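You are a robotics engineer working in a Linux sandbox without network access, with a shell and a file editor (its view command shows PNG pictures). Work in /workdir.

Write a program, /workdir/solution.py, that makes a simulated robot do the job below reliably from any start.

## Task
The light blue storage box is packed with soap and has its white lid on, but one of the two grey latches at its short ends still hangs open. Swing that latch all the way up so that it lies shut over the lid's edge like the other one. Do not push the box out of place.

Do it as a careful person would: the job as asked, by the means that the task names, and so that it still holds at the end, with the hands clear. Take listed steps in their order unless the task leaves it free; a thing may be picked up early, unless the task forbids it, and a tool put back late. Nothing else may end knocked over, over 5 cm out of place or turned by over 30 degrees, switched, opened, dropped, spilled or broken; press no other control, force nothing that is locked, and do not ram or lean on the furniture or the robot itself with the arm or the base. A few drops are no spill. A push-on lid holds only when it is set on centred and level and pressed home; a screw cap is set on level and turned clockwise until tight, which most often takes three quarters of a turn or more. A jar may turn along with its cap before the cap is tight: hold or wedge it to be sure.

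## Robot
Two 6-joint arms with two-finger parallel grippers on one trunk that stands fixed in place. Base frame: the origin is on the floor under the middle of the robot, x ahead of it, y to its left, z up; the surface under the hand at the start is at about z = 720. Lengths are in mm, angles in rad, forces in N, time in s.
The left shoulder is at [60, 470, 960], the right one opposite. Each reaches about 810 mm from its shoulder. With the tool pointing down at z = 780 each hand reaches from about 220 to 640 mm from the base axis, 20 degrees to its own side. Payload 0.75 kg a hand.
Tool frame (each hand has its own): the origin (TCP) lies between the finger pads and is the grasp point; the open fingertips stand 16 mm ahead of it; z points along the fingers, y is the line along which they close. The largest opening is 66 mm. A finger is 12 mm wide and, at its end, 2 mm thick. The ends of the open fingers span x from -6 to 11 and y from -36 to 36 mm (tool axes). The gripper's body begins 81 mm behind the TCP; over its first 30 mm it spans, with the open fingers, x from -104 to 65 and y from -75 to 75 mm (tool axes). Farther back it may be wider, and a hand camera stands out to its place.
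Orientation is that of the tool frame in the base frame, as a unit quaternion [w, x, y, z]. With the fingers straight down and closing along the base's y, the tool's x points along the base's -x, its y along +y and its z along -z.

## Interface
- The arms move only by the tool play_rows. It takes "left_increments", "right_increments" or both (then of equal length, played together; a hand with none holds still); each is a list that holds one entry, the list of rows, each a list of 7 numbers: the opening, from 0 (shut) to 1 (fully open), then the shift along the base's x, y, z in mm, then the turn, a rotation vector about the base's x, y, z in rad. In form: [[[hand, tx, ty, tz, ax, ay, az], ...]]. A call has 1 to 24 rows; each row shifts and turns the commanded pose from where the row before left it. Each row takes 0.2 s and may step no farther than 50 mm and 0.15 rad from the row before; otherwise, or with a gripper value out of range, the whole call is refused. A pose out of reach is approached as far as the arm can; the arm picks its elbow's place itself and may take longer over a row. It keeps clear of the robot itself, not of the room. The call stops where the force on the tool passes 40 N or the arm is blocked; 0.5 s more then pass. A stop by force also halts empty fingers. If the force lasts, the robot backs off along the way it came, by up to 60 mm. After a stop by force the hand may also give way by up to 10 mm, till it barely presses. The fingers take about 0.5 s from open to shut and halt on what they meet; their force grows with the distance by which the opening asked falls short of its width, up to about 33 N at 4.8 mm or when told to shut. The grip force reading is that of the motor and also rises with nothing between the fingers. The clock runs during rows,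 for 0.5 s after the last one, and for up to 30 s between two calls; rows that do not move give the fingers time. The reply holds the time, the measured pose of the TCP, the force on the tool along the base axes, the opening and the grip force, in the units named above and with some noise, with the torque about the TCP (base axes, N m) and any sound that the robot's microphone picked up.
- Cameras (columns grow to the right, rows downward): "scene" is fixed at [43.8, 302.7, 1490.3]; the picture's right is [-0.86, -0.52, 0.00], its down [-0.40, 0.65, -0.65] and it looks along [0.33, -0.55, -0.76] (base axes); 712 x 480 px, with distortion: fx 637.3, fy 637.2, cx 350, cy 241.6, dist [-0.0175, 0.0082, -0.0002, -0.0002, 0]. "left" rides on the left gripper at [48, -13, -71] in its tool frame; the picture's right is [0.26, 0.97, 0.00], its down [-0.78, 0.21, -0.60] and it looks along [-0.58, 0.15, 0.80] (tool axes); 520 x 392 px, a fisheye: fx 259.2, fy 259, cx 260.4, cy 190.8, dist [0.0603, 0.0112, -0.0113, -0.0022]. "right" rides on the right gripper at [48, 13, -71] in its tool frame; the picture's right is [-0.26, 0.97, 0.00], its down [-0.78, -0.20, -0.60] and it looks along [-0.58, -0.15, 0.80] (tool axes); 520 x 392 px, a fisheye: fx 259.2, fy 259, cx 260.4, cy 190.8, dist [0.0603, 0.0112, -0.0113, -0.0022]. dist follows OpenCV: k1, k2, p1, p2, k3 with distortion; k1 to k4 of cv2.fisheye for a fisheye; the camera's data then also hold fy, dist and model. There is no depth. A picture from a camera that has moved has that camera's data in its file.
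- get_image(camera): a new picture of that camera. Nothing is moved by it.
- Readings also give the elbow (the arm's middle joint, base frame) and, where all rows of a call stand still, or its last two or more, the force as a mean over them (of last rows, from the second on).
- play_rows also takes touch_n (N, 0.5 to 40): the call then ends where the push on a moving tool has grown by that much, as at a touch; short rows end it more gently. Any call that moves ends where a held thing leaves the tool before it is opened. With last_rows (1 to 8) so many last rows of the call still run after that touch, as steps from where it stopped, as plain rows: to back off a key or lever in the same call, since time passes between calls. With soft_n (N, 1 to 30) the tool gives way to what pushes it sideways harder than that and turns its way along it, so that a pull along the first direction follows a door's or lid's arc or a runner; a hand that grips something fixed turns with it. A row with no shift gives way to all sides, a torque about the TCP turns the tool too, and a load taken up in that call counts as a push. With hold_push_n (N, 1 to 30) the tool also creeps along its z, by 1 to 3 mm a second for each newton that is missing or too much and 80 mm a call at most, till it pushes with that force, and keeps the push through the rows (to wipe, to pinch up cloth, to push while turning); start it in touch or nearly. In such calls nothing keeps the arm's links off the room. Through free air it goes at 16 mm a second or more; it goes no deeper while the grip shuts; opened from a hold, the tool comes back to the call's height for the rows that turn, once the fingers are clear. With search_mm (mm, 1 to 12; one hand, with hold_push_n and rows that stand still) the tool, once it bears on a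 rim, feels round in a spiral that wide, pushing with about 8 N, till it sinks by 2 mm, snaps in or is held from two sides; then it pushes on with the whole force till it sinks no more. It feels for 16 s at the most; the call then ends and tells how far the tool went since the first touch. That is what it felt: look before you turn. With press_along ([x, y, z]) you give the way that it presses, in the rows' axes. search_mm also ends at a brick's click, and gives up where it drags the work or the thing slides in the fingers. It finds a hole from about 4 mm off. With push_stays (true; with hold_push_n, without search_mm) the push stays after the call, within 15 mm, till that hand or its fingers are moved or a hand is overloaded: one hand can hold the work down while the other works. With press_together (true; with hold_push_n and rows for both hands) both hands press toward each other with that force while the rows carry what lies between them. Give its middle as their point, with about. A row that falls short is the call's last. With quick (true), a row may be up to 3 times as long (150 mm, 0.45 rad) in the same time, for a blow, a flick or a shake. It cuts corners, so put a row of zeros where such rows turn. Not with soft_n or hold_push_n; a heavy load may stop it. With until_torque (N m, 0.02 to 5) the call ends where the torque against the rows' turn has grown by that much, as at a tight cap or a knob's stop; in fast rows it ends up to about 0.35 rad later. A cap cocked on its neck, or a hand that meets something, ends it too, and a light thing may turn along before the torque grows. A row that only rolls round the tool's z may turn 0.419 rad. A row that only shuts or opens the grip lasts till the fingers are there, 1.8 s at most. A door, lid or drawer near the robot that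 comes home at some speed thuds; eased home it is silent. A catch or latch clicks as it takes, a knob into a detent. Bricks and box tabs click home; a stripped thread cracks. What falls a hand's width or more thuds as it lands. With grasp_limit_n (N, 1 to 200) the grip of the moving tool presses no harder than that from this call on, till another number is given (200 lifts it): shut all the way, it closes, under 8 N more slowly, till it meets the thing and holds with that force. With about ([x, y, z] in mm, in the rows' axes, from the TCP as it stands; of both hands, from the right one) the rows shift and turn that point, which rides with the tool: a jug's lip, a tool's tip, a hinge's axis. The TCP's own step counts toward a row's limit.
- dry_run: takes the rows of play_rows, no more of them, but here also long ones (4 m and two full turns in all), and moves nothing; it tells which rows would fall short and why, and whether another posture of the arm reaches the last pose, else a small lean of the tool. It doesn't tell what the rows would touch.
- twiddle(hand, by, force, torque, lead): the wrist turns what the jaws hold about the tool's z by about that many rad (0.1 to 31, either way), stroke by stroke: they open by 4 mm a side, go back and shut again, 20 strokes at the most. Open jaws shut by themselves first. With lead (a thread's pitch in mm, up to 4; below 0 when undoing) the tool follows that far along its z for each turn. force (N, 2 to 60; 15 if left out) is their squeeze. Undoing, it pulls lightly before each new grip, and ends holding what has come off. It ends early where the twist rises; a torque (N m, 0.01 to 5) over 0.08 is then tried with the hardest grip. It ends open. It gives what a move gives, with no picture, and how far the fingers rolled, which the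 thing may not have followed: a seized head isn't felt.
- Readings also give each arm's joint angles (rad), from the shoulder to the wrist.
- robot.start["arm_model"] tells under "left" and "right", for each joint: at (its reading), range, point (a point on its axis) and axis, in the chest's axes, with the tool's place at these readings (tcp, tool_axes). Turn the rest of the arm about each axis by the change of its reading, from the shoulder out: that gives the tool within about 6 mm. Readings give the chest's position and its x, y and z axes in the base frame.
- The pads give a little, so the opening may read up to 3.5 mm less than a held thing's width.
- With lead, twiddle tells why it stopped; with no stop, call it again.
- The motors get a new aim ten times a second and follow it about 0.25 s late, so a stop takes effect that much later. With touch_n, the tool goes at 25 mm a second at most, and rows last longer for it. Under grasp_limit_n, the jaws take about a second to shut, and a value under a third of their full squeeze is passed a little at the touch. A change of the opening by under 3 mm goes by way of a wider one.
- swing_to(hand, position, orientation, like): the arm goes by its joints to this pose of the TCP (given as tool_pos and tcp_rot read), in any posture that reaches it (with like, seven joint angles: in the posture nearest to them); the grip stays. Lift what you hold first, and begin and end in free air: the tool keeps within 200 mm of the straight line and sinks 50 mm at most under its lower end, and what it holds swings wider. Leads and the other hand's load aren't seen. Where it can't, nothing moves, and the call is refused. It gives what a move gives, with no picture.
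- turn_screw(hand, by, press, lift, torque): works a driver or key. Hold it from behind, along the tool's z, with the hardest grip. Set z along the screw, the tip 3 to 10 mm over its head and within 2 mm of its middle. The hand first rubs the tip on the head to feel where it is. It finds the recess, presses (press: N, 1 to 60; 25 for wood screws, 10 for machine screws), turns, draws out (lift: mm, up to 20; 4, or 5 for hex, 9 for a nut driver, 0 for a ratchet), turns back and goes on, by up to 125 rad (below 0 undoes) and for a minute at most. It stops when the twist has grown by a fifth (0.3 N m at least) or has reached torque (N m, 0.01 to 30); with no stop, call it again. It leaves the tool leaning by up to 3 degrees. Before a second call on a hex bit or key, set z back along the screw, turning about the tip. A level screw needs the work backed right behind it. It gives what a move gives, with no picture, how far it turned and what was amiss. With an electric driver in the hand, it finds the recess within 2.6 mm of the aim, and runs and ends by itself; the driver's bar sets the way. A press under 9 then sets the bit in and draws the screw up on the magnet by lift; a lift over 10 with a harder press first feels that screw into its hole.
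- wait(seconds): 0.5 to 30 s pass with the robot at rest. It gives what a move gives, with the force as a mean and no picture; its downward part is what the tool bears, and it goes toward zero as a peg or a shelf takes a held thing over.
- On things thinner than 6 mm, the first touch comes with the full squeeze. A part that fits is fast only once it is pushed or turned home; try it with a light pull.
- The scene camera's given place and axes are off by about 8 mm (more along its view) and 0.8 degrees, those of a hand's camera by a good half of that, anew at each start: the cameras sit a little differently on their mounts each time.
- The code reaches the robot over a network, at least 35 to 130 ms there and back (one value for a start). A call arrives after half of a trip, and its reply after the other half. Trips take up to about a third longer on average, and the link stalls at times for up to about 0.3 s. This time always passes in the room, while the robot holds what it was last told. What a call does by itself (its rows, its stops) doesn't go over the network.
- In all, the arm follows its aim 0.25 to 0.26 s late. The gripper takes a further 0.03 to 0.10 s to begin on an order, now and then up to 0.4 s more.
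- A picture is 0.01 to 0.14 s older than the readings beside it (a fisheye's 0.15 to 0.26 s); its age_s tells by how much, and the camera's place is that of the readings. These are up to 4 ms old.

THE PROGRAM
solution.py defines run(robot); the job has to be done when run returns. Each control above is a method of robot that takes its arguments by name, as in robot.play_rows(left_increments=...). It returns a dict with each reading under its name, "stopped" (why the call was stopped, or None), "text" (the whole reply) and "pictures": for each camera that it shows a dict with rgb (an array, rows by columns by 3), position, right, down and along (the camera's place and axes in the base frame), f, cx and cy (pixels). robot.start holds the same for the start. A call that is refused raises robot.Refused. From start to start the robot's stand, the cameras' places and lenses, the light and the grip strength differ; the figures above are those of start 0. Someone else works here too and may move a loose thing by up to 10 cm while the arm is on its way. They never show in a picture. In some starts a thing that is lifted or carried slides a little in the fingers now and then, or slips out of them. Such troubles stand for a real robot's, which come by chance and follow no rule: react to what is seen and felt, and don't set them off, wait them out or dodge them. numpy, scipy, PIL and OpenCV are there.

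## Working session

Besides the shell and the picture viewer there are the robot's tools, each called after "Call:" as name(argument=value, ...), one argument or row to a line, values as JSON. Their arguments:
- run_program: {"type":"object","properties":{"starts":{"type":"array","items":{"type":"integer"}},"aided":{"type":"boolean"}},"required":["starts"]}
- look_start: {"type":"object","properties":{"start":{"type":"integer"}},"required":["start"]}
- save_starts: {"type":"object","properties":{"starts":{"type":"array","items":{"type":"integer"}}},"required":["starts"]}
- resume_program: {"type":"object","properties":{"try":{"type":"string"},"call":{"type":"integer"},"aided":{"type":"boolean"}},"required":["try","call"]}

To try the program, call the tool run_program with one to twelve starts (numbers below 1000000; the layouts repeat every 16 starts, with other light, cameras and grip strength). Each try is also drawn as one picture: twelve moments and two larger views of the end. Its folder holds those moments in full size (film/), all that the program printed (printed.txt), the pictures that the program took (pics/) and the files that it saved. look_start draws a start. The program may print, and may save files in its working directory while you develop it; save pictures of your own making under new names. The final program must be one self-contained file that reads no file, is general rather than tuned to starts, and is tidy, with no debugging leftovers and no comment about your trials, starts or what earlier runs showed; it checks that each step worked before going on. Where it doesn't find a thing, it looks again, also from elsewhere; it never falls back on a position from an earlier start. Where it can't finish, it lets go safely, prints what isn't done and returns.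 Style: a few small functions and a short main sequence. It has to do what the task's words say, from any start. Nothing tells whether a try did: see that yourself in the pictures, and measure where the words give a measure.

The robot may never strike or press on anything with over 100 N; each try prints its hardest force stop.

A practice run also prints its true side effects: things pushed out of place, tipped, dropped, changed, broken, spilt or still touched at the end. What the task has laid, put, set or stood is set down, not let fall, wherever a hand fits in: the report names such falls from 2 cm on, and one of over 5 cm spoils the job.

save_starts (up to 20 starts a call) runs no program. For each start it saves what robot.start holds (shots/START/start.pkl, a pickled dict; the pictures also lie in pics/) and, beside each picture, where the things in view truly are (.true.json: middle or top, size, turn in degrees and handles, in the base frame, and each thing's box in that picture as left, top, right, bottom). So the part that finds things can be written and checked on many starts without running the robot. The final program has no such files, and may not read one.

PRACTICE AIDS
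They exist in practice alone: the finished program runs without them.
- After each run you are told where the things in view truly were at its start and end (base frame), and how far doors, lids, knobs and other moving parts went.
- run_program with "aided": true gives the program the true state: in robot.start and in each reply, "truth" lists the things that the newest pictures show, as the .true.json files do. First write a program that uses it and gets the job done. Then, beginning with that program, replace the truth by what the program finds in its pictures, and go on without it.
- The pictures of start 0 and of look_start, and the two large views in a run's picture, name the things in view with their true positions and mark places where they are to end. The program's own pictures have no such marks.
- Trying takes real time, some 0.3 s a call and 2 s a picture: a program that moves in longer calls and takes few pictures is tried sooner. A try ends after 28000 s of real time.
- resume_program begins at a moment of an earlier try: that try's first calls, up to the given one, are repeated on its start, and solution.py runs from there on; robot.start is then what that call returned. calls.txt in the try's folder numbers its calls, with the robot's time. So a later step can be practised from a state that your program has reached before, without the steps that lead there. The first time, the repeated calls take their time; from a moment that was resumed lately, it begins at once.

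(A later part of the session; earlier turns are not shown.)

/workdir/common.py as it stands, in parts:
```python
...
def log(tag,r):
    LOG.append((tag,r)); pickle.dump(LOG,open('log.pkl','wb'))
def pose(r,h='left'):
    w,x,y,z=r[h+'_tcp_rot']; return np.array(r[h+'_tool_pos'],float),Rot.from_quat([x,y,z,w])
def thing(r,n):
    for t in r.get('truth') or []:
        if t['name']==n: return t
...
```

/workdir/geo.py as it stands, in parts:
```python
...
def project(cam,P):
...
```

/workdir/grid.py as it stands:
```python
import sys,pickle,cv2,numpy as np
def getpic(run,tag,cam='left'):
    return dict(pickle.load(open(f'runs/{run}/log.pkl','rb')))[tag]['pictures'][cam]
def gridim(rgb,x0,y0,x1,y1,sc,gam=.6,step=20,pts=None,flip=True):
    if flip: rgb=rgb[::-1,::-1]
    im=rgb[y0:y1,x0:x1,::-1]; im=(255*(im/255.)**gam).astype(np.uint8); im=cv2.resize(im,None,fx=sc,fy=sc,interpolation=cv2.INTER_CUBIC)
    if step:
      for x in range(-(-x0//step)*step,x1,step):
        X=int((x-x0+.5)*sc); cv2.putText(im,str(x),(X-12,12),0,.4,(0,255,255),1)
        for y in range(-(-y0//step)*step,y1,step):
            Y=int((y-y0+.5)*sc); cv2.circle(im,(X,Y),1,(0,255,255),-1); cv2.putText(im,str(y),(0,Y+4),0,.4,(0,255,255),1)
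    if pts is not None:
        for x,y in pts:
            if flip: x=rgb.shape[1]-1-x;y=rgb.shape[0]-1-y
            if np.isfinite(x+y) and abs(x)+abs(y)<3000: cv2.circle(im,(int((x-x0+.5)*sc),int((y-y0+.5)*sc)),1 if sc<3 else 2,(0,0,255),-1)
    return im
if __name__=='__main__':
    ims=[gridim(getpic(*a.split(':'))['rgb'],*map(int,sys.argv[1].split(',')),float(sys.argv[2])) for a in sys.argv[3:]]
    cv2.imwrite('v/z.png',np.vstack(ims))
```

Call:
resume_program(
  try="006_start5",
  call=50,
  aided=true,
)

```text
start 5: the program ran to its end; ended at 52 s after 29 calls; force stops 0; side effects: none; picture: runs/010_start5/film.png
truly, at the start (base frame, mm): blue box right latch middle [381.0, -29.0, 831.0], turned to 168.0 degrees (shut 0.0, open 168.0); box lid middle [447.0, -170.0, 870.0], turned 115.0 degrees; lid carry handle middle [470.0, -159.0, 877.0], turned to -0.0 degrees (shut 0.0, open 90.0); storage box middle [447.0, -170.0, 795.0], turned 115.0 degrees; blue box left latch middle [516.0, -318.0, 860.0], turned to 0.0 degrees (shut 0.0, open 168.0); soap pack middle [629.0, -142.0, 772.0], turned 160.0 degrees; soap pack middle [605.0, -125.0, 737.0], turned 91.0 degrees; clear plastic bag middle [607.0, 178.0, 755.0]; soap pack middle [621.0, -267.0, 742.0], turned 103.0 degrees; soap pack middle [350.0, 400.0, 736.0], turned 90.0 degrees; bare soap bar middle [639.0, 166.0, 764.0], turned 160.0 degrees; soap pack middle [645.0, -53.0, 770.0], turned 67.0 degrees; bare soap bar middle [639.0, 165.0, 735.0], turned 159.0 degrees; soap pack middle [595.0, 5.0, 740.0], turned 80.0 degrees; soap pack middle [674.0, -95.0, 734.0], turned 94.0 degrees; soap pack middle [702.0, -212.0, 737.0], turned 114.0 degrees
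truly, at the end (base frame, mm): blue box right latch middle [376.0, -19.0, 858.0], turned to 14.1 degrees (shut 0.0, open 168.0); box lid middle [447.0, -170.0, 870.0], turned 115.0 degrees; lid carry handle middle [469.0, -159.0, 877.0], turned to -0.0 degrees (shut 0.0, open 90.0); storage box middle [446.0, -169.0, 795.0], turned 115.0 degrees; blue box left latch middle [516.0, -317.0, 860.0], turned to 0.0 degrees (shut 0.0, open 168.0); soap pack middle [629.0, -142.0, 772.0], turned 160.0 degrees; soap pack middle [605.0, -125.0, 737.0], turned 91.0 degrees; soap pack middle [595.0, 5.0, 740.0], turned 80.0 degrees; soap pack middle [621.0, -267.0, 742.0], turned 103.0 degrees; soap pack middle [645.0, -53.0, 770.0], turned 67.0 degrees; soap pack middle [674.0, -95.0, 734.0], turned 94.0 degrees; clear plastic bag middle [607.0, 178.0, 755.0]; soap pack middle [702.0, -212.0, 737.0], turned 114.0 degrees; soap pack middle [350.0, -490.0, 735.0], turned 90.0 degrees; soap pack middle [665.0, 39.0, 734.0], turned 96.0 degrees; bare soap bar middle [639.0, 166.0, 764.0], turned 160.0 degrees
truly, parts that move: blue box right latch turns from 0 (shut) to 168 (open) degrees: 168 at the start, 14.1 to 168 on the way, 14.1 at the end; lid carry handle turns from 0 (shut) to 90 (open) degrees: -0 at the start, -0 to -0 on the way, -0 at the end; blue box left latch turns from 0 (shut) to 168 (open) degrees: 0 at the start, 0 to 0 on the way, 0 at the end
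3 [] {'name': 'blue box right latch', 'centre': [376.0, -19.0, 858.0], 'handles': [[373.0, -12.0, 866.0]], 'moves': 'turns', 'axis': [-0.91, -0.42, 0.0], 'pivot': [379.0, -26.0, 846.0], 'now': 14.1, 'shut_open': [0.0, 168.0]}
v4 [] {'name': 'blue box right latch', 'centre': [376.0, -19.0, 858.0], 'handles': [[373.0, -12.0, 866.0]], 'moves': 'turns', 'axis': [-0.91, -0.42, 0.0], 'pivot': [379.0, -26.0, 846.0], 'now': 14.1, 'shut_open': [0.0, 168.0]}
v5 [] {'name': 'blue box right latch', 'centre': [376.0, -19.0, 858.0], 'handles': [[373.0, -12.0, 866.0]], 'moves': 'turns', 'axis': [-0.91, -0.42, 0.0], 'pivot': [379.0, -26.0, 846.0], 'now': 14.1, 'shut_open': [0.0, 168.0]}
v6 [] {'name': 'blue box right latch', 'centre': [376.0, -19.0, 858.0], 'handles': [[373.0, -12.0, 866.0]], 'moves': 'turns', 'axis': [-0.91, -0.42, 0.0], 'pivot': [379.0, -26.0, 846.0], 'now': 14.1, 'shut_open': [0.0, 168.0]}
v7 [] {'name': 'blue box right latch', 'centre': [376.0, -19.0, 858.0], 'handles': [[373.0, -12.0, 866.0]], 'moves': 'turns', 'axis': [-0.91, -0.42, 0.0], 'pivot': [379.0, -26.0, 846.0], 'now': 14.1, 'shut_open': [0.0, 168.0]}
v8 [] {'name': 'blue box right latch', 'centre': [376.0, -19.0, 858.0], 'handles': [[373.0, -12.0, 866.0]], 'moves': 'turns', 'axis': [-0.91, -0.42, 0.0], 'pivot': [379.0, -26.0, 846.0], 'now': 14.1, 'shut_open': [0.0, 168.0]}
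v9 [] {'name': 'blue box right latch', 'centre': [376.0, -19.0, 858.0], 'handles': [[373.0, -12.0, 866.0]], 'moves': 'turns', 'axis': [-0.91, -0.42, 0.0], 'pivot': [379.0, -26.0, 846.0], 'now': 14.1, 'shut_open': [0.0, 168.0]}
v10 [] {'name': 'blue box right latch', 'centre': [376.0, -19.0, 858.0], 'handles': [[373.0, -12.0, 866.0]], 'moves': 'turns', 'axis': [-0.91, -0.42, 0.0], 'pivot': [379.0, -26.0, 846.0], 'now': 14.1, 'shut_open': [0.0, 168.0]}
v11 [] {'name': 'blue box right latch', 'centre': [376.0, -19.0, 858.0], 'handles': [[373.0, -12.0, 866.0]], 'moves': 'turns', 'axis': [-0.91, -0.42, 0.0], 'pivot': [379.0, -26.0, 846.0], 'now': 14.1, 'shut_open': [0.0, 168.0]}
v12 [] {'name': 'blue box right latch', 'centre': [376.0, -19.0, 858.0], 'handles': [[373.0, -12.0, 866.0]], 'moves': 'turns', 'axis': [-0.91, -0.42, 0.0], 'pivot': [379.0, -26.0, 846.0], 'now': 14.1, 'shut_open': [0.0, 168.0]}
v13 [] {'name': 'blue box right latch', 'centre': [376.0, -19.0, 858.0], 'handles': [[373.0, -12.0, 866.0]], 'moves': 'turns', 'axis': [-0.91, -0.42, 0.0], 'pivot': [379.0, -26.0, 846.0], 'now': 14.1, 'shut_open': [0.0, 168.0]}
```

Call:
resume_program(
  try="006_start5",
  call=54,
  aided=true,
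)

```text
start 5: the program ran to its end; ended at 54 s after 29 calls; force stops 0; side effects: none; picture: runs/011_start5/film.png
truly, at the start (base frame, mm): blue box right latch middle [381.0, -29.0, 831.0], turned to 168.0 degrees (shut 0.0, open 168.0); box lid middle [447.0, -170.0, 870.0], turned 115.0 degrees; lid carry handle middle [470.0, -159.0, 877.0], turned to -0.0 degrees (shut 0.0, open 90.0); storage box middle [447.0, -170.0, 795.0], turned 115.0 degrees; blue box left latch middle [516.0, -318.0, 860.0], turned to 0.0 degrees (shut 0.0, open 168.0); soap pack middle [629.0, -142.0, 772.0], turned 160.0 degrees; soap pack middle [605.0, -125.0, 737.0], turned 91.0 degrees; clear plastic bag middle [607.0, 178.0, 755.0]; soap pack middle [621.0, -267.0, 742.0], turned 103.0 degrees; soap pack middle [350.0, 400.0, 736.0], turned 90.0 degrees; bare soap bar middle [639.0, 166.0, 764.0], turned 160.0 degrees; soap pack middle [645.0, -53.0, 770.0], turned 67.0 degrees; bare soap bar middle [639.0, 165.0, 735.0], turned 159.0 degrees; soap pack middle [595.0, 5.0, 740.0], turned 80.0 degrees; soap pack middle [674.0, -95.0, 734.0], turned 94.0 degrees; soap pack middle [702.0, -212.0, 737.0], turned 114.0 degrees
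truly, at the end (base frame, mm): blue box right latch middle [378.0, -23.0, 860.0], turned to 0.1 degrees (shut 0.0, open 168.0); box lid middle [447.0, -171.0, 870.0], turned 115.0 degrees; lid carry handle middle [470.0, -160.0, 877.0], turned to -0.0 degrees (shut 0.0, open 90.0); storage box middle [447.0, -170.0, 795.0], turned 115.0 degrees; blue box left latch middle [516.0, -318.0, 860.0], turned to 0.0 degrees (shut 0.0, open 168.0); soap pack middle [629.0, -142.0, 772.0], turned 160.0 degrees; soap pack middle [605.0, -125.0, 737.0], turned 91.0 degrees; soap pack middle [595.0, 5.0, 740.0], turned 80.0 degrees; soap pack middle [621.0, -267.0, 742.0], turned 103.0 degrees; soap pack middle [645.0, -53.0, 770.0], turned 67.0 degrees; soap pack middle [674.0, -95.0, 734.0], turned 94.0 degrees; clear plastic bag middle [607.0, 178.0, 755.0]; soap pack middle [702.0, -212.0, 737.0], turned 114.0 degrees; soap pack middle [350.0, -490.0, 735.0], turned 90.0 degrees; soap pack middle [665.0, 39.0, 734.0], turned 96.0 degrees; bare soap bar middle [639.0, 166.0, 764.0], turned 160.0 degrees
truly, parts that move: blue box right latch turns from 0 (shut) to 168 (open) degrees: 168 at the start, -0 to 168 on the way, 0.1 at the end; lid carry handle turns from 0 (shut) to 90 (open) degrees: -0 at the start, -0 to -0 on the way, -0 at the end; blue box left latch turns from 0 (shut) to 168 (open) degrees: 0 at the start, 0 to 0 on the way, 0 at the end
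, 168.0]}
v3 [] {'name': 'blue box right latch', 'centre': [378.0, -23.0, 860.0], 'handles': [[375.0, -17.0, 869.0]], 'moves': 'turns', 'axis': [-0.91, -0.42, 0.0], 'pivot': [380.0, -27.0, 846.0], 'now': 0.1, 'shut_open': [0.0, 168.0]}
v4 [] {'name': 'blue box right latch', 'centre': [378.0, -23.0, 860.0], 'handles': [[375.0, -17.0, 869.0]], 'moves': 'turns', 'axis': [-0.91, -0.42, 0.0], 'pivot': [380.0, -27.0, 846.0], 'now': 0.1, 'shut_open': [0.0, 168.0]}
v5 [] {'name': 'blue box right latch', 'centre': [378.0, -23.0, 860.0], 'handles': [[375.0, -17.0, 869.0]], 'moves': 'turns', 'axis': [-0.91, -0.42, 0.0], 'pivot': [380.0, -27.0, 846.0], 'now': 0.1, 'shut_open': [0.0, 168.0]}
v6 [] {'name': 'blue box right latch', 'centre': [378.0, -23.0, 860.0], 'handles': [[375.0, -17.0, 869.0]], 'moves': 'turns', 'axis': [-0.91, -0.42, 0.0], 'pivot': [380.0, -27.0, 846.0], 'now': 0.1, 'shut_open': [0.0, 168.0]}
v7 [] {'name': 'blue box right latch', 'centre': [378.0, -23.0, 860.0], 'handles': [[375.0, -17.0, 869.0]], 'moves': 'turns', 'axis': [-0.91, -0.42, 0.0], 'pivot': [380.0, -27.0, 846.0], 'now': 0.1, 'shut_open': [0.0, 168.0]}
v8 [] {'name': 'blue box right latch', 'centre': [378.0, -23.0, 860.0], 'handles': [[375.0, -17.0, 869.0]], 'moves': 'turns', 'axis': [-0.91, -0.42, 0.0], 'pivot': [380.0, -27.0, 846.0], 'now': 0.1, 'shut_open': [0.0, 168.0]}
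v9 [] {'name': 'blue box right latch', 'centre': [378.0, -23.0, 860.0], 'handles': [[375.0, -17.0, 869.0]], 'moves': 'turns', 'axis': [-0.91, -0.42, 0.0], 'pivot': [380.0, -27.0, 846.0], 'now': 0.1, 'shut_open': [0.0, 168.0]}
v10 [] {'name': 'blue box right latch', 'centre': [378.0, -23.0, 860.0], 'handles': [[375.0, -17.0, 869.0]], 'moves': 'turns', 'axis': [-0.91, -0.42, 0.0], 'pivot': [380.0, -27.0, 846.0], 'now': 0.1, 'shut_open': [0.0, 168.0]}
v11 [] {'name': 'blue box right latch', 'centre': [378.0, -23.0, 860.0], 'handles': [[375.0, -17.0, 869.0]], 'moves': 'turns', 'axis': [-0.91, -0.42, 0.0], 'pivot': [380.0, -27.0, 846.0], 'now': 0.1, 'shut_open': [0.0, 168.0]}
v12 [] {'name': 'blue box right latch', 'centre': [378.0, -23.0, 860.0], 'handles': [[375.0, -17.0, 869.0]], 'moves': 'turns', 'axis': [-0.91, -0.42, 0.0], 'pivot': [380.0, -27.0, 846.0], 'now': 0.1, 'shut_open': [0.0, 168.0]}
v13 [] {'name': 'blue box right latch', 'centre': [378.0, -23.0, 860.0], 'handles': [[375.0, -17.0, 869.0]], 'moves': 'turns', 'axis': [-0.91, -0.42, 0.0], 'pivot': [380.0, -27.0, 846.0], 'now': 0.1, 'shut_open': [0.0, 168.0]}
```

```bash
cd /workdir; cat > up.py <<'E'
from grid import *; from geo import *
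import functools
@functools.lru_cache(None)
def load(run): return dict(pickle.load(open(f'runs/{run}/log.pkl','rb')))
def upr(rgb): return np.rot90(rgb[::-1,::-1])
def to_up(p): p=np.asarray(p); return np.stack([391-p[...,1],p[...,0]],-1)
def from_up(p): p=np.asarray(p); return np.stack([p[...,1],391-p[...,0]],-1)
def tile(ims,cols,name='v/z.png'):
    H=max(i.shape[0] for i in ims);W=max(i.shape[1] for i in ims)
    ims=[cv2.copyMakeBorder(i,0,H-i.shape[0],0,W-i.shape[1],0) for i in ims]
    while len(ims)%cols: ims.append(0*ims[0])
    cv2.imwrite(name,np.vstack([np.hstack(ims[i:i+cols]) for i in range(0,len(ims),cols)]))
E
python3 -c "
from up import *
ims=[]
for run in ['008','009','010','011']:
  for t in ['v8','v3','v13']:
    c=load(run+'_start5')[t]['pictures']['left']; x,y=to_up(project(c,[380,-27,846])).astype(int); x=max(x,85)
    ims.append(gridim(upr(c['rgb']),x-85,y-55,x+85,y+55,3,.5,0,flip=False))
tile(ims,3)
"
```

```text
(no output)
```

View /workdir/v/z.png

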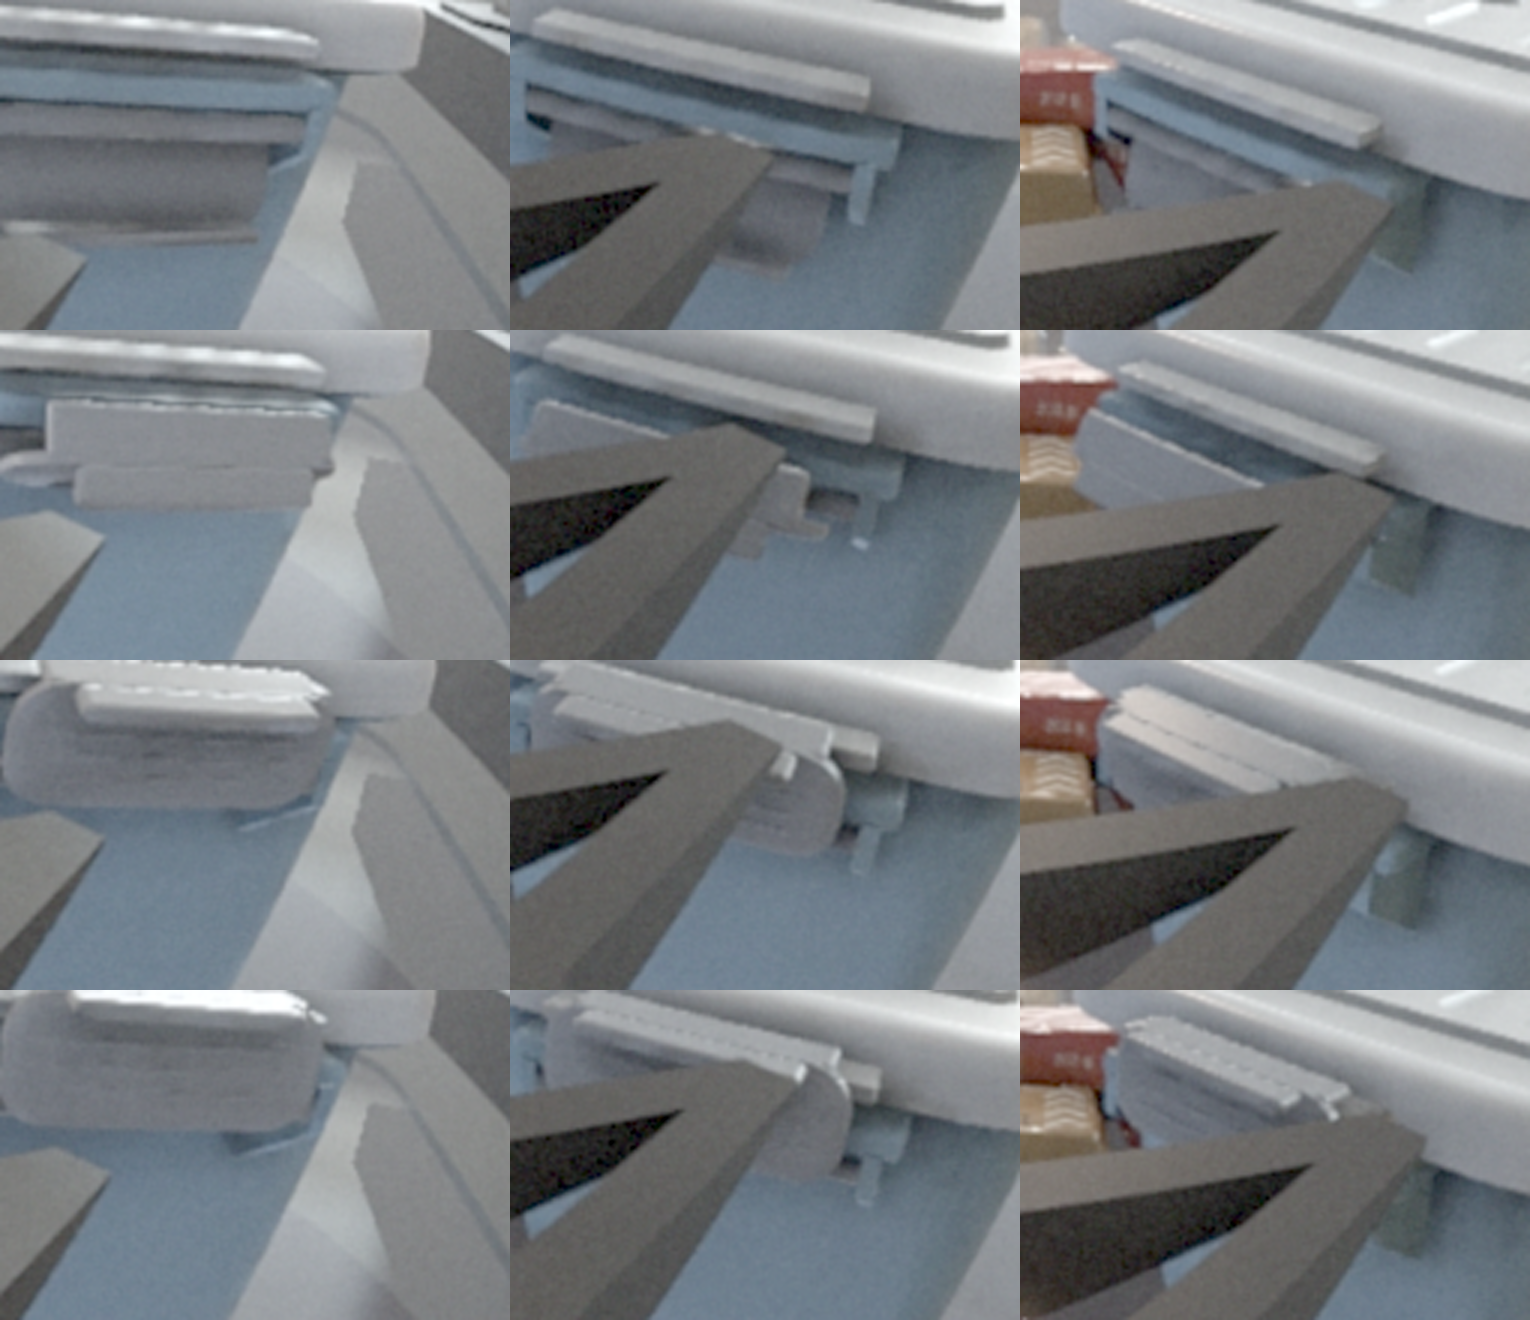

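```bash
cd /workdir; python3 -c "
from up import *
ims=[]
for run,t,x,y in [('008','v12',100,150),('008','v7',110,200),('011','v12',100,150),('011','v7',110,200),('011','v9',110,200),('011','v10',120,130)]:
    c=load(run+'_start5')[t]['pictures']['left']; x,y=to_up(project(c,[380,-27,846])).astype(int); x-=100; y-=62; print(run,t,x,y)
    ims.append(gridim(upr(c['rgb']),x,y,x+180,y+110,4,.5,0,flip=False))
tile(ims,2)
"
```

```text
008 v12 98 196
008 v7 166 264
011 v12 89 214
011 v7 156 290
011 v9 176 284
011 v10 209 237
```

View /workdir/v/z.png

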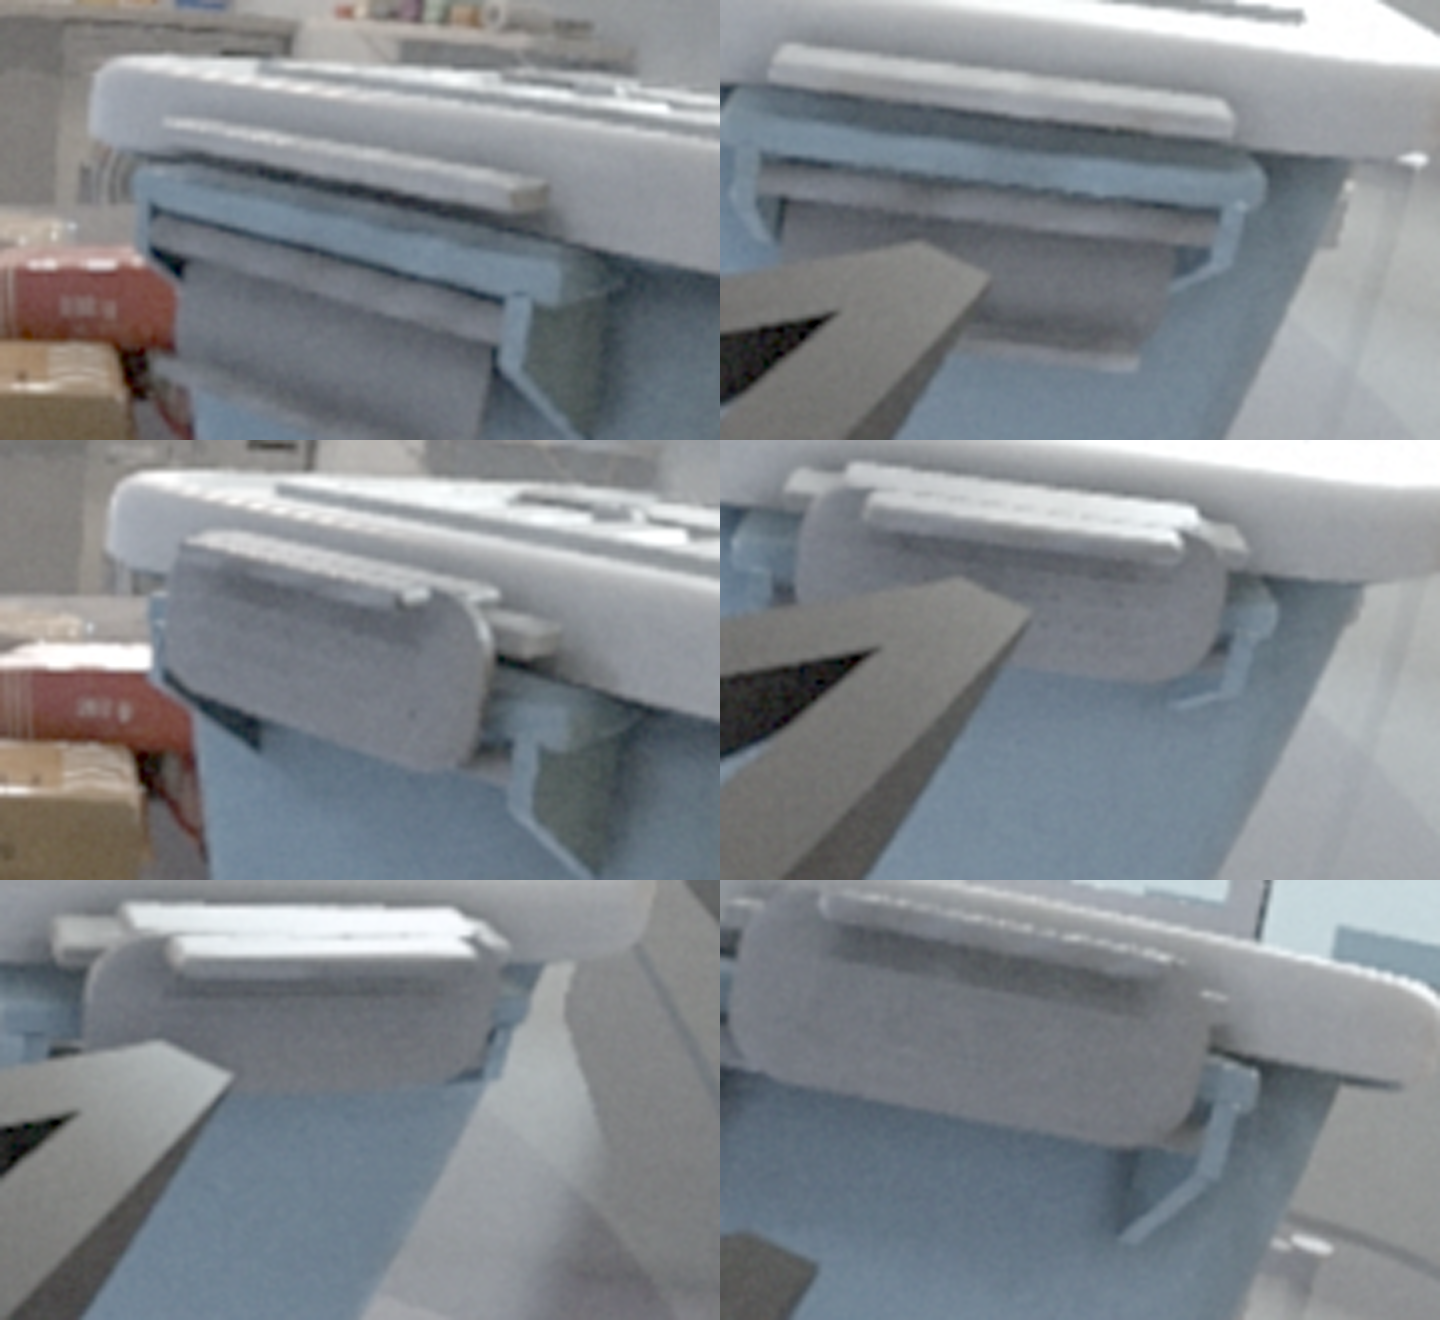

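```bash
cd /workdir; cat > ba.py <<'E'
from up import *; from common import *; from fing import toolcam
from scipy.spatial import ConvexHull
from scipy.ndimage import map_coordinates
from scipy.optimize import least_squares
import json,os
np.set_printoptions(suppress=True,linewidth=200)
S0=dict(a0=125,b0=72,r0=22,a1=140,b1=88,r1=26,fil=4,la=151,lr=32,lz0=13,lz1=25,lz2=29,lin=4,
 tu=3,tv=39,tz0=17,tz1=21,bu=3,bv=46,bz0=4,bz1=9,pr=2.7,pv=41,
 p0=4,p1=6.5,pw=38,pz0=-2,pz1=27,pc=11,h0=-6,hw=30,hz0=24,hz1=27,l1=13,lw=25,z0=23,z1=26)
def rr(a,b,r,n=5):
    t=np.linspace(0,np.pi/2,n); q=np.c_[a-r+r*np.cos(t),b-r+r*np.sin(t)]
    return np.vstack([q*s for s in((1,1),(1,-1),(-1,1),(-1,-1))])
def ring(a,b,r,z): p=rr(a,b,r); return np.c_[p[:,0]-158,p[:,1],np.full(len(p),z)]
def cub(u0,u1,v,z0,z1): return np.array([[u,w,z] for u in(u0,u1) for w in(-v,v) for z in(z0,z1)],float)
def parts(S,ang):
    s=type('s',(),S); T=Rot.from_rotvec([0,np.radians(ang),0]); pl=rr(s.pw,(s.pz1-s.pz0)/2,s.pc,4)+[0,(s.pz1+s.pz0)/2]
    t=np.arange(8)*np.pi/4
    return [np.vstack([ring(s.a0-s.fil,s.b0-s.fil,s.r0-s.fil,-126),ring(s.a0,s.b0,s.r0,-121),ring(s.a1,s.b1,s.r1,15)]),
      cub(-22,s.bu,s.bv,s.bz0,s.bz1),
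      np.vstack([ring(s.la,100,s.lr,s.lz0),ring(s.la-.5,99.5,s.lr,s.lz1),ring(s.la-s.lin,100-s.lin,s.lr-s.lin,s.lz2)]),
      cub(-9,s.tu,s.tv,s.tz0,s.tz1),
      np.array([[s.pr*np.cos(a),v,s.pr*np.sin(a)] for a in t for v in(-s.pv,s.pv)]),
      T.apply(np.vstack([np.c_[np.full(len(pl),u),pl] for u in(s.p0,s.p1)])),
      T.apply(cub(s.h0,s.p1-.5,s.hw,s.hz0,s.hz1)),T.apply(cub(s.p0+.5,s.l1,s.lw,s.z0,s.z1))]
BLUE=np.array([1,1,0,0,0,0,0,0,0,0,0])
FING=np.array([[4.9,-.5,17],[-4.9,-.5,17],[4.9,3,17],[-4.9,3,17],[-32,6,-54],[-32,28,-54],[22,6,-50],[22,28,-50]])
def cast(P,eye,D):
    T=[]
    for V in P:
        E=np.unique(ConvexHull(V).equations.round(5),axis=0); sl=D@E[:,:3].T; t=-(E[:,:3]@eye+E[:,3])/np.where(sl==0,1e-12,sl)
        a=np.where(sl<0,t,0).max(1); b=np.where(sl>=0,t,np.inf).min(1); T.append(np.where(a<b,a,np.inf))
    return np.array(T+[np.full(len(D),1e6)])
def camat(c,R,eye):
    c=dict(c); c['position']=eye; c['right'],c['down'],c['along']=R.as_matrix().T; return c
def contour(P,extra,c):
    eye=c['position']; out=[]; off=0
    for k,V in enumerate(P):
        d=V-eye; ax=-eye/np.linalg.norm(eye); ax=d.mean(0)/np.linalg.norm(d.mean(0)); e1=np.cross(ax,[0,0,1]); e1/=np.linalg.norm(e1); e2=np.cross(ax,e1)
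        h=ConvexHull(np.c_[d@e1,d@e2]/(d@ax)[:,None]).vertices
        for i,j in zip(h,np.roll(h,-1)):
            n=max(1,int(round(np.linalg.norm(V[i]-V[j])/(4 if k in(0,2) else 2.5)))); N=np.cross(d[j],d[i]); N/=np.linalg.norm(N)
            for t in (np.arange(n)+.5)/n: out.append([k,off+i,off+j,t,*N])
        off+=len(V)
    o=np.array(out); k,i,j=o[:,:3].T.astype(int); t=o[:,3:4]; N=o[:,4:]; V=np.vstack(P); X=V[i]*(1-t)+V[j]*t
    Ti=cast(P+extra,eye,X-.3*N-eye); ins=Ti.argmin(0); outs=cast(P+extra,eye,X+1*N-eye).argmin(0)
    p=project(c,X); n=project(c,X+.1*N)-p; tg=project(c,X+.01*(V[j]-V[i]))-p; m=np.c_[-tg[:,1],tg[:,0]]; m*=np.sign((m*n).sum(1))[:,None]; m/=np.linalg.norm(m,axis=1)[:,None]
    ok=(ins==k)&(p>4).all(1)&(p<[515,387]).all(1)&~((outs>=len(P))&(outs<len(P)+len(extra)))&~((BLUE[k]==1)&(BLUE[outs]==1))
    return dict(k=k[ok],i=i[ok],j=j[ok],t=t[ok],p=p[ok],n=m[ok],s=(BLUE[outs]-BLUE[k])[ok],X=X[ok])
def chans(rgb):
    l=np.log(cv2.GaussianBlur(rgb.astype(np.float32),(0,0),.8)+6); b=np.clip(l[...,1]-l[...,0]-np.median(l[...,1]-l[...,0]),0,.5)
    return cv2.GaussianBlur(b,(0,0),1),l.mean(2)
def match(C,ch,R):
    s=np.arange(-R,R+.01,.25); q=C['p'][:,None]+C['n'][:,None]*s[None,:,None]
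    g=[map_coordinates(im,(q+C['n'][:,None])[...,::-1].transpose(2,0,1),order=1,mode='nearest')-map_coordinates(im,(q-C['n'][:,None])[...,::-1].transpose(2,0,1),order=1,mode='nearest') for im in ch]
    r=np.where(C['s'][:,None]!=0,g[0]*C['s'][:,None]/.12,abs(g[1])/.2*(R<=4))*np.exp(-.5*(s/R)**2)
    a=r.argmax(1); w=np.clip(r.max(1),0,1)*((a>0)&(a<len(s)-1))
    C['q']=C['p']+C['n']*s[a][:,None]; C['w']=w; C['d']=s[a]
def moved(R,eye,x): return Rot.from_rotvec(x[3:]/150)*R,eye+x[:3]
def resid(C,V,c): return ((project(c,V[C['i']]*(1-C['t'])+V[C['j']]*C['t'])-C['q'])*C['n']).sum(1)*C['w']
class Shot:
    def __init__(s,run,tag,mount):
        r=load(run)[tag]; s.name=run+tag; s.c=r['pictures']['left']; l=thing(r,'blue box right latch'); s.ang=l['now']
        B=Rot.from_euler('z',115,degrees=True); p,R=pose(r['last']); Rc=Rot.from_matrix(np.array([s.c[k] for k in('right','down','along')]).T)
        e=s.c['position']+R.apply(mount); s.R=B.inv()*Rc; s.eye=B.inv().apply(e-l['pivot']); s.ch=chans(s.c['rgb']); w=r['last']['left_width']/2
        s.fing=[Rc.inv().apply(p+R.apply((FING+[0,w,0])*[1,k,1])-e) for k in(1,-1)]; s.R0,s.eye0=s.R,s.eye
        s.tipc=Rc.inv().apply(p+R.apply([0,33,16])-e)
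    def cam(s): return camat(s.c,s.R,s.eye)
    def cont(s,S): return contour(parts(S,s.ang),[s.R.apply(f)+s.eye for f in s.fing],s.cam())
    def fit(s,S,Rs=(40,30,20,12,8,6,4,3)):
        V=np.vstack(parts(S,s.ang))
        for R in Rs:
            C=s.cont(S); match(C,s.ch,R)
            x=least_squares(lambda x:np.r_[resid(C,V,camat(s.c,*moved(s.R,s.eye,x))),x*R/20],np.zeros(6),loss='cauchy',f_scale=R/4).x
            s.R,s.eye=moved(s.R,s.eye,x)
    def draw(s,S,sc=2,box=None):
        C=s.cont(S); x,y=to_up(project(s.cam(),[0,0,0])).astype(int); a,b,c_,d=box or (130,70,130,130)
        x=max(x,a)
        return gridim(upr(s.c['rgb']),x-a,y-b,x+c_,y+d,sc,.5,0,to_up(C['p']),flip=False)
if __name__=='__main__':
    m=[1.7,.6,-13.2]; S=dict(S0)
    shots=[Shot(f'{r}_start5',f'v{i}',m) for r in('008','009','010','011') for i in range(14)]+[Shot('005_start5',t,m) for t in('a','b','c','end')]+[Shot('002_start1',t,[0,0,2]) for t in 'abcdg']
    keys=[k for k in S if k not in('lz0',)]
    for s in shots: s.fit(S)
    for it,R in enumerate([6,6,4,4,3,3,2.5,2.5]):
        H=np.eye(len(keys))*2; g=np.zeros(len(keys)); tot=[]
        for s in shots:
            s.fit(S,(R,)); C=s.cont(S); match(C,s.ch,R); V=np.vstack(parts(S,s.ang)); r=resid(C,V,s.cam()); w=1/np.sqrt(1+(r/(R/3))**2)
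            A=np.array([(resid(C,np.vstack(parts({**S,k:S[k]+.01},s.ang)),s.cam())-r)/.01 for k in keys]).T*w[:,None]
            Bp=np.array([(resid(C,V,camat(s.c,*moved(s.R,s.eye,e*.01)))-r)/.01 for e in np.eye(6)]).T*w[:,None]
            A-=Bp@np.linalg.lstsq(Bp,A,rcond=None)[0]; H+=A.T@A; g+=A.T@(r*w); tot+=list(r)
        for k,d in zip(keys,np.linalg.solve(H,-g)): S[k]+=d
        print(R,np.std(tot),{k:round(float(v),1) for k,v in S.items()},flush=True)
    json.dump(S,open('shape.json','w'))
    for s in shots[:14]+shots[-9:]: print(s.name,(s.R.apply(s.tipc)+s.eye-s.R0.apply(s.tipc)-s.eye0).round(1),np.degrees((s.R*s.R0.inv()).as_rotvec()).round(1))
    tile([shots[i].draw(S) for i in(1,6,12,14+1,14+8,28+7,42+12,42+7,-1,-2,-5,-7)],3)
E
time python3 ba.py
```

```text
Traceback (most recent call last):
  File "/workdir/ba.py", line 81, in <module>
    shots=[Shot(f'{r}_start5',f'v{i}',m) for r in('008','009','010','011') for i in range(14)]+[Shot('005_start5',t,m) for t in('a','b','c','end')]+[Shot('002_start1',t,[0,0,2]) for t in 'abcdg']
                                                                                                                                                     ~~~~^^^^^^^^^^^^^^^^^^^^^^^^
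  File "/workdir/ba.py", line 63, in __init__
    B=Rot.from_euler('z',115,degrees=True); p,R=pose(r['last']); Rc=Rot.from_matrix(np.array([s.c[k] for k in('right','down','along')]).T)
                                                     ~^^^^^^^^
KeyError: 'last'

real	0m1.271s
user	0m1.072s
sys	0m0.173s
```

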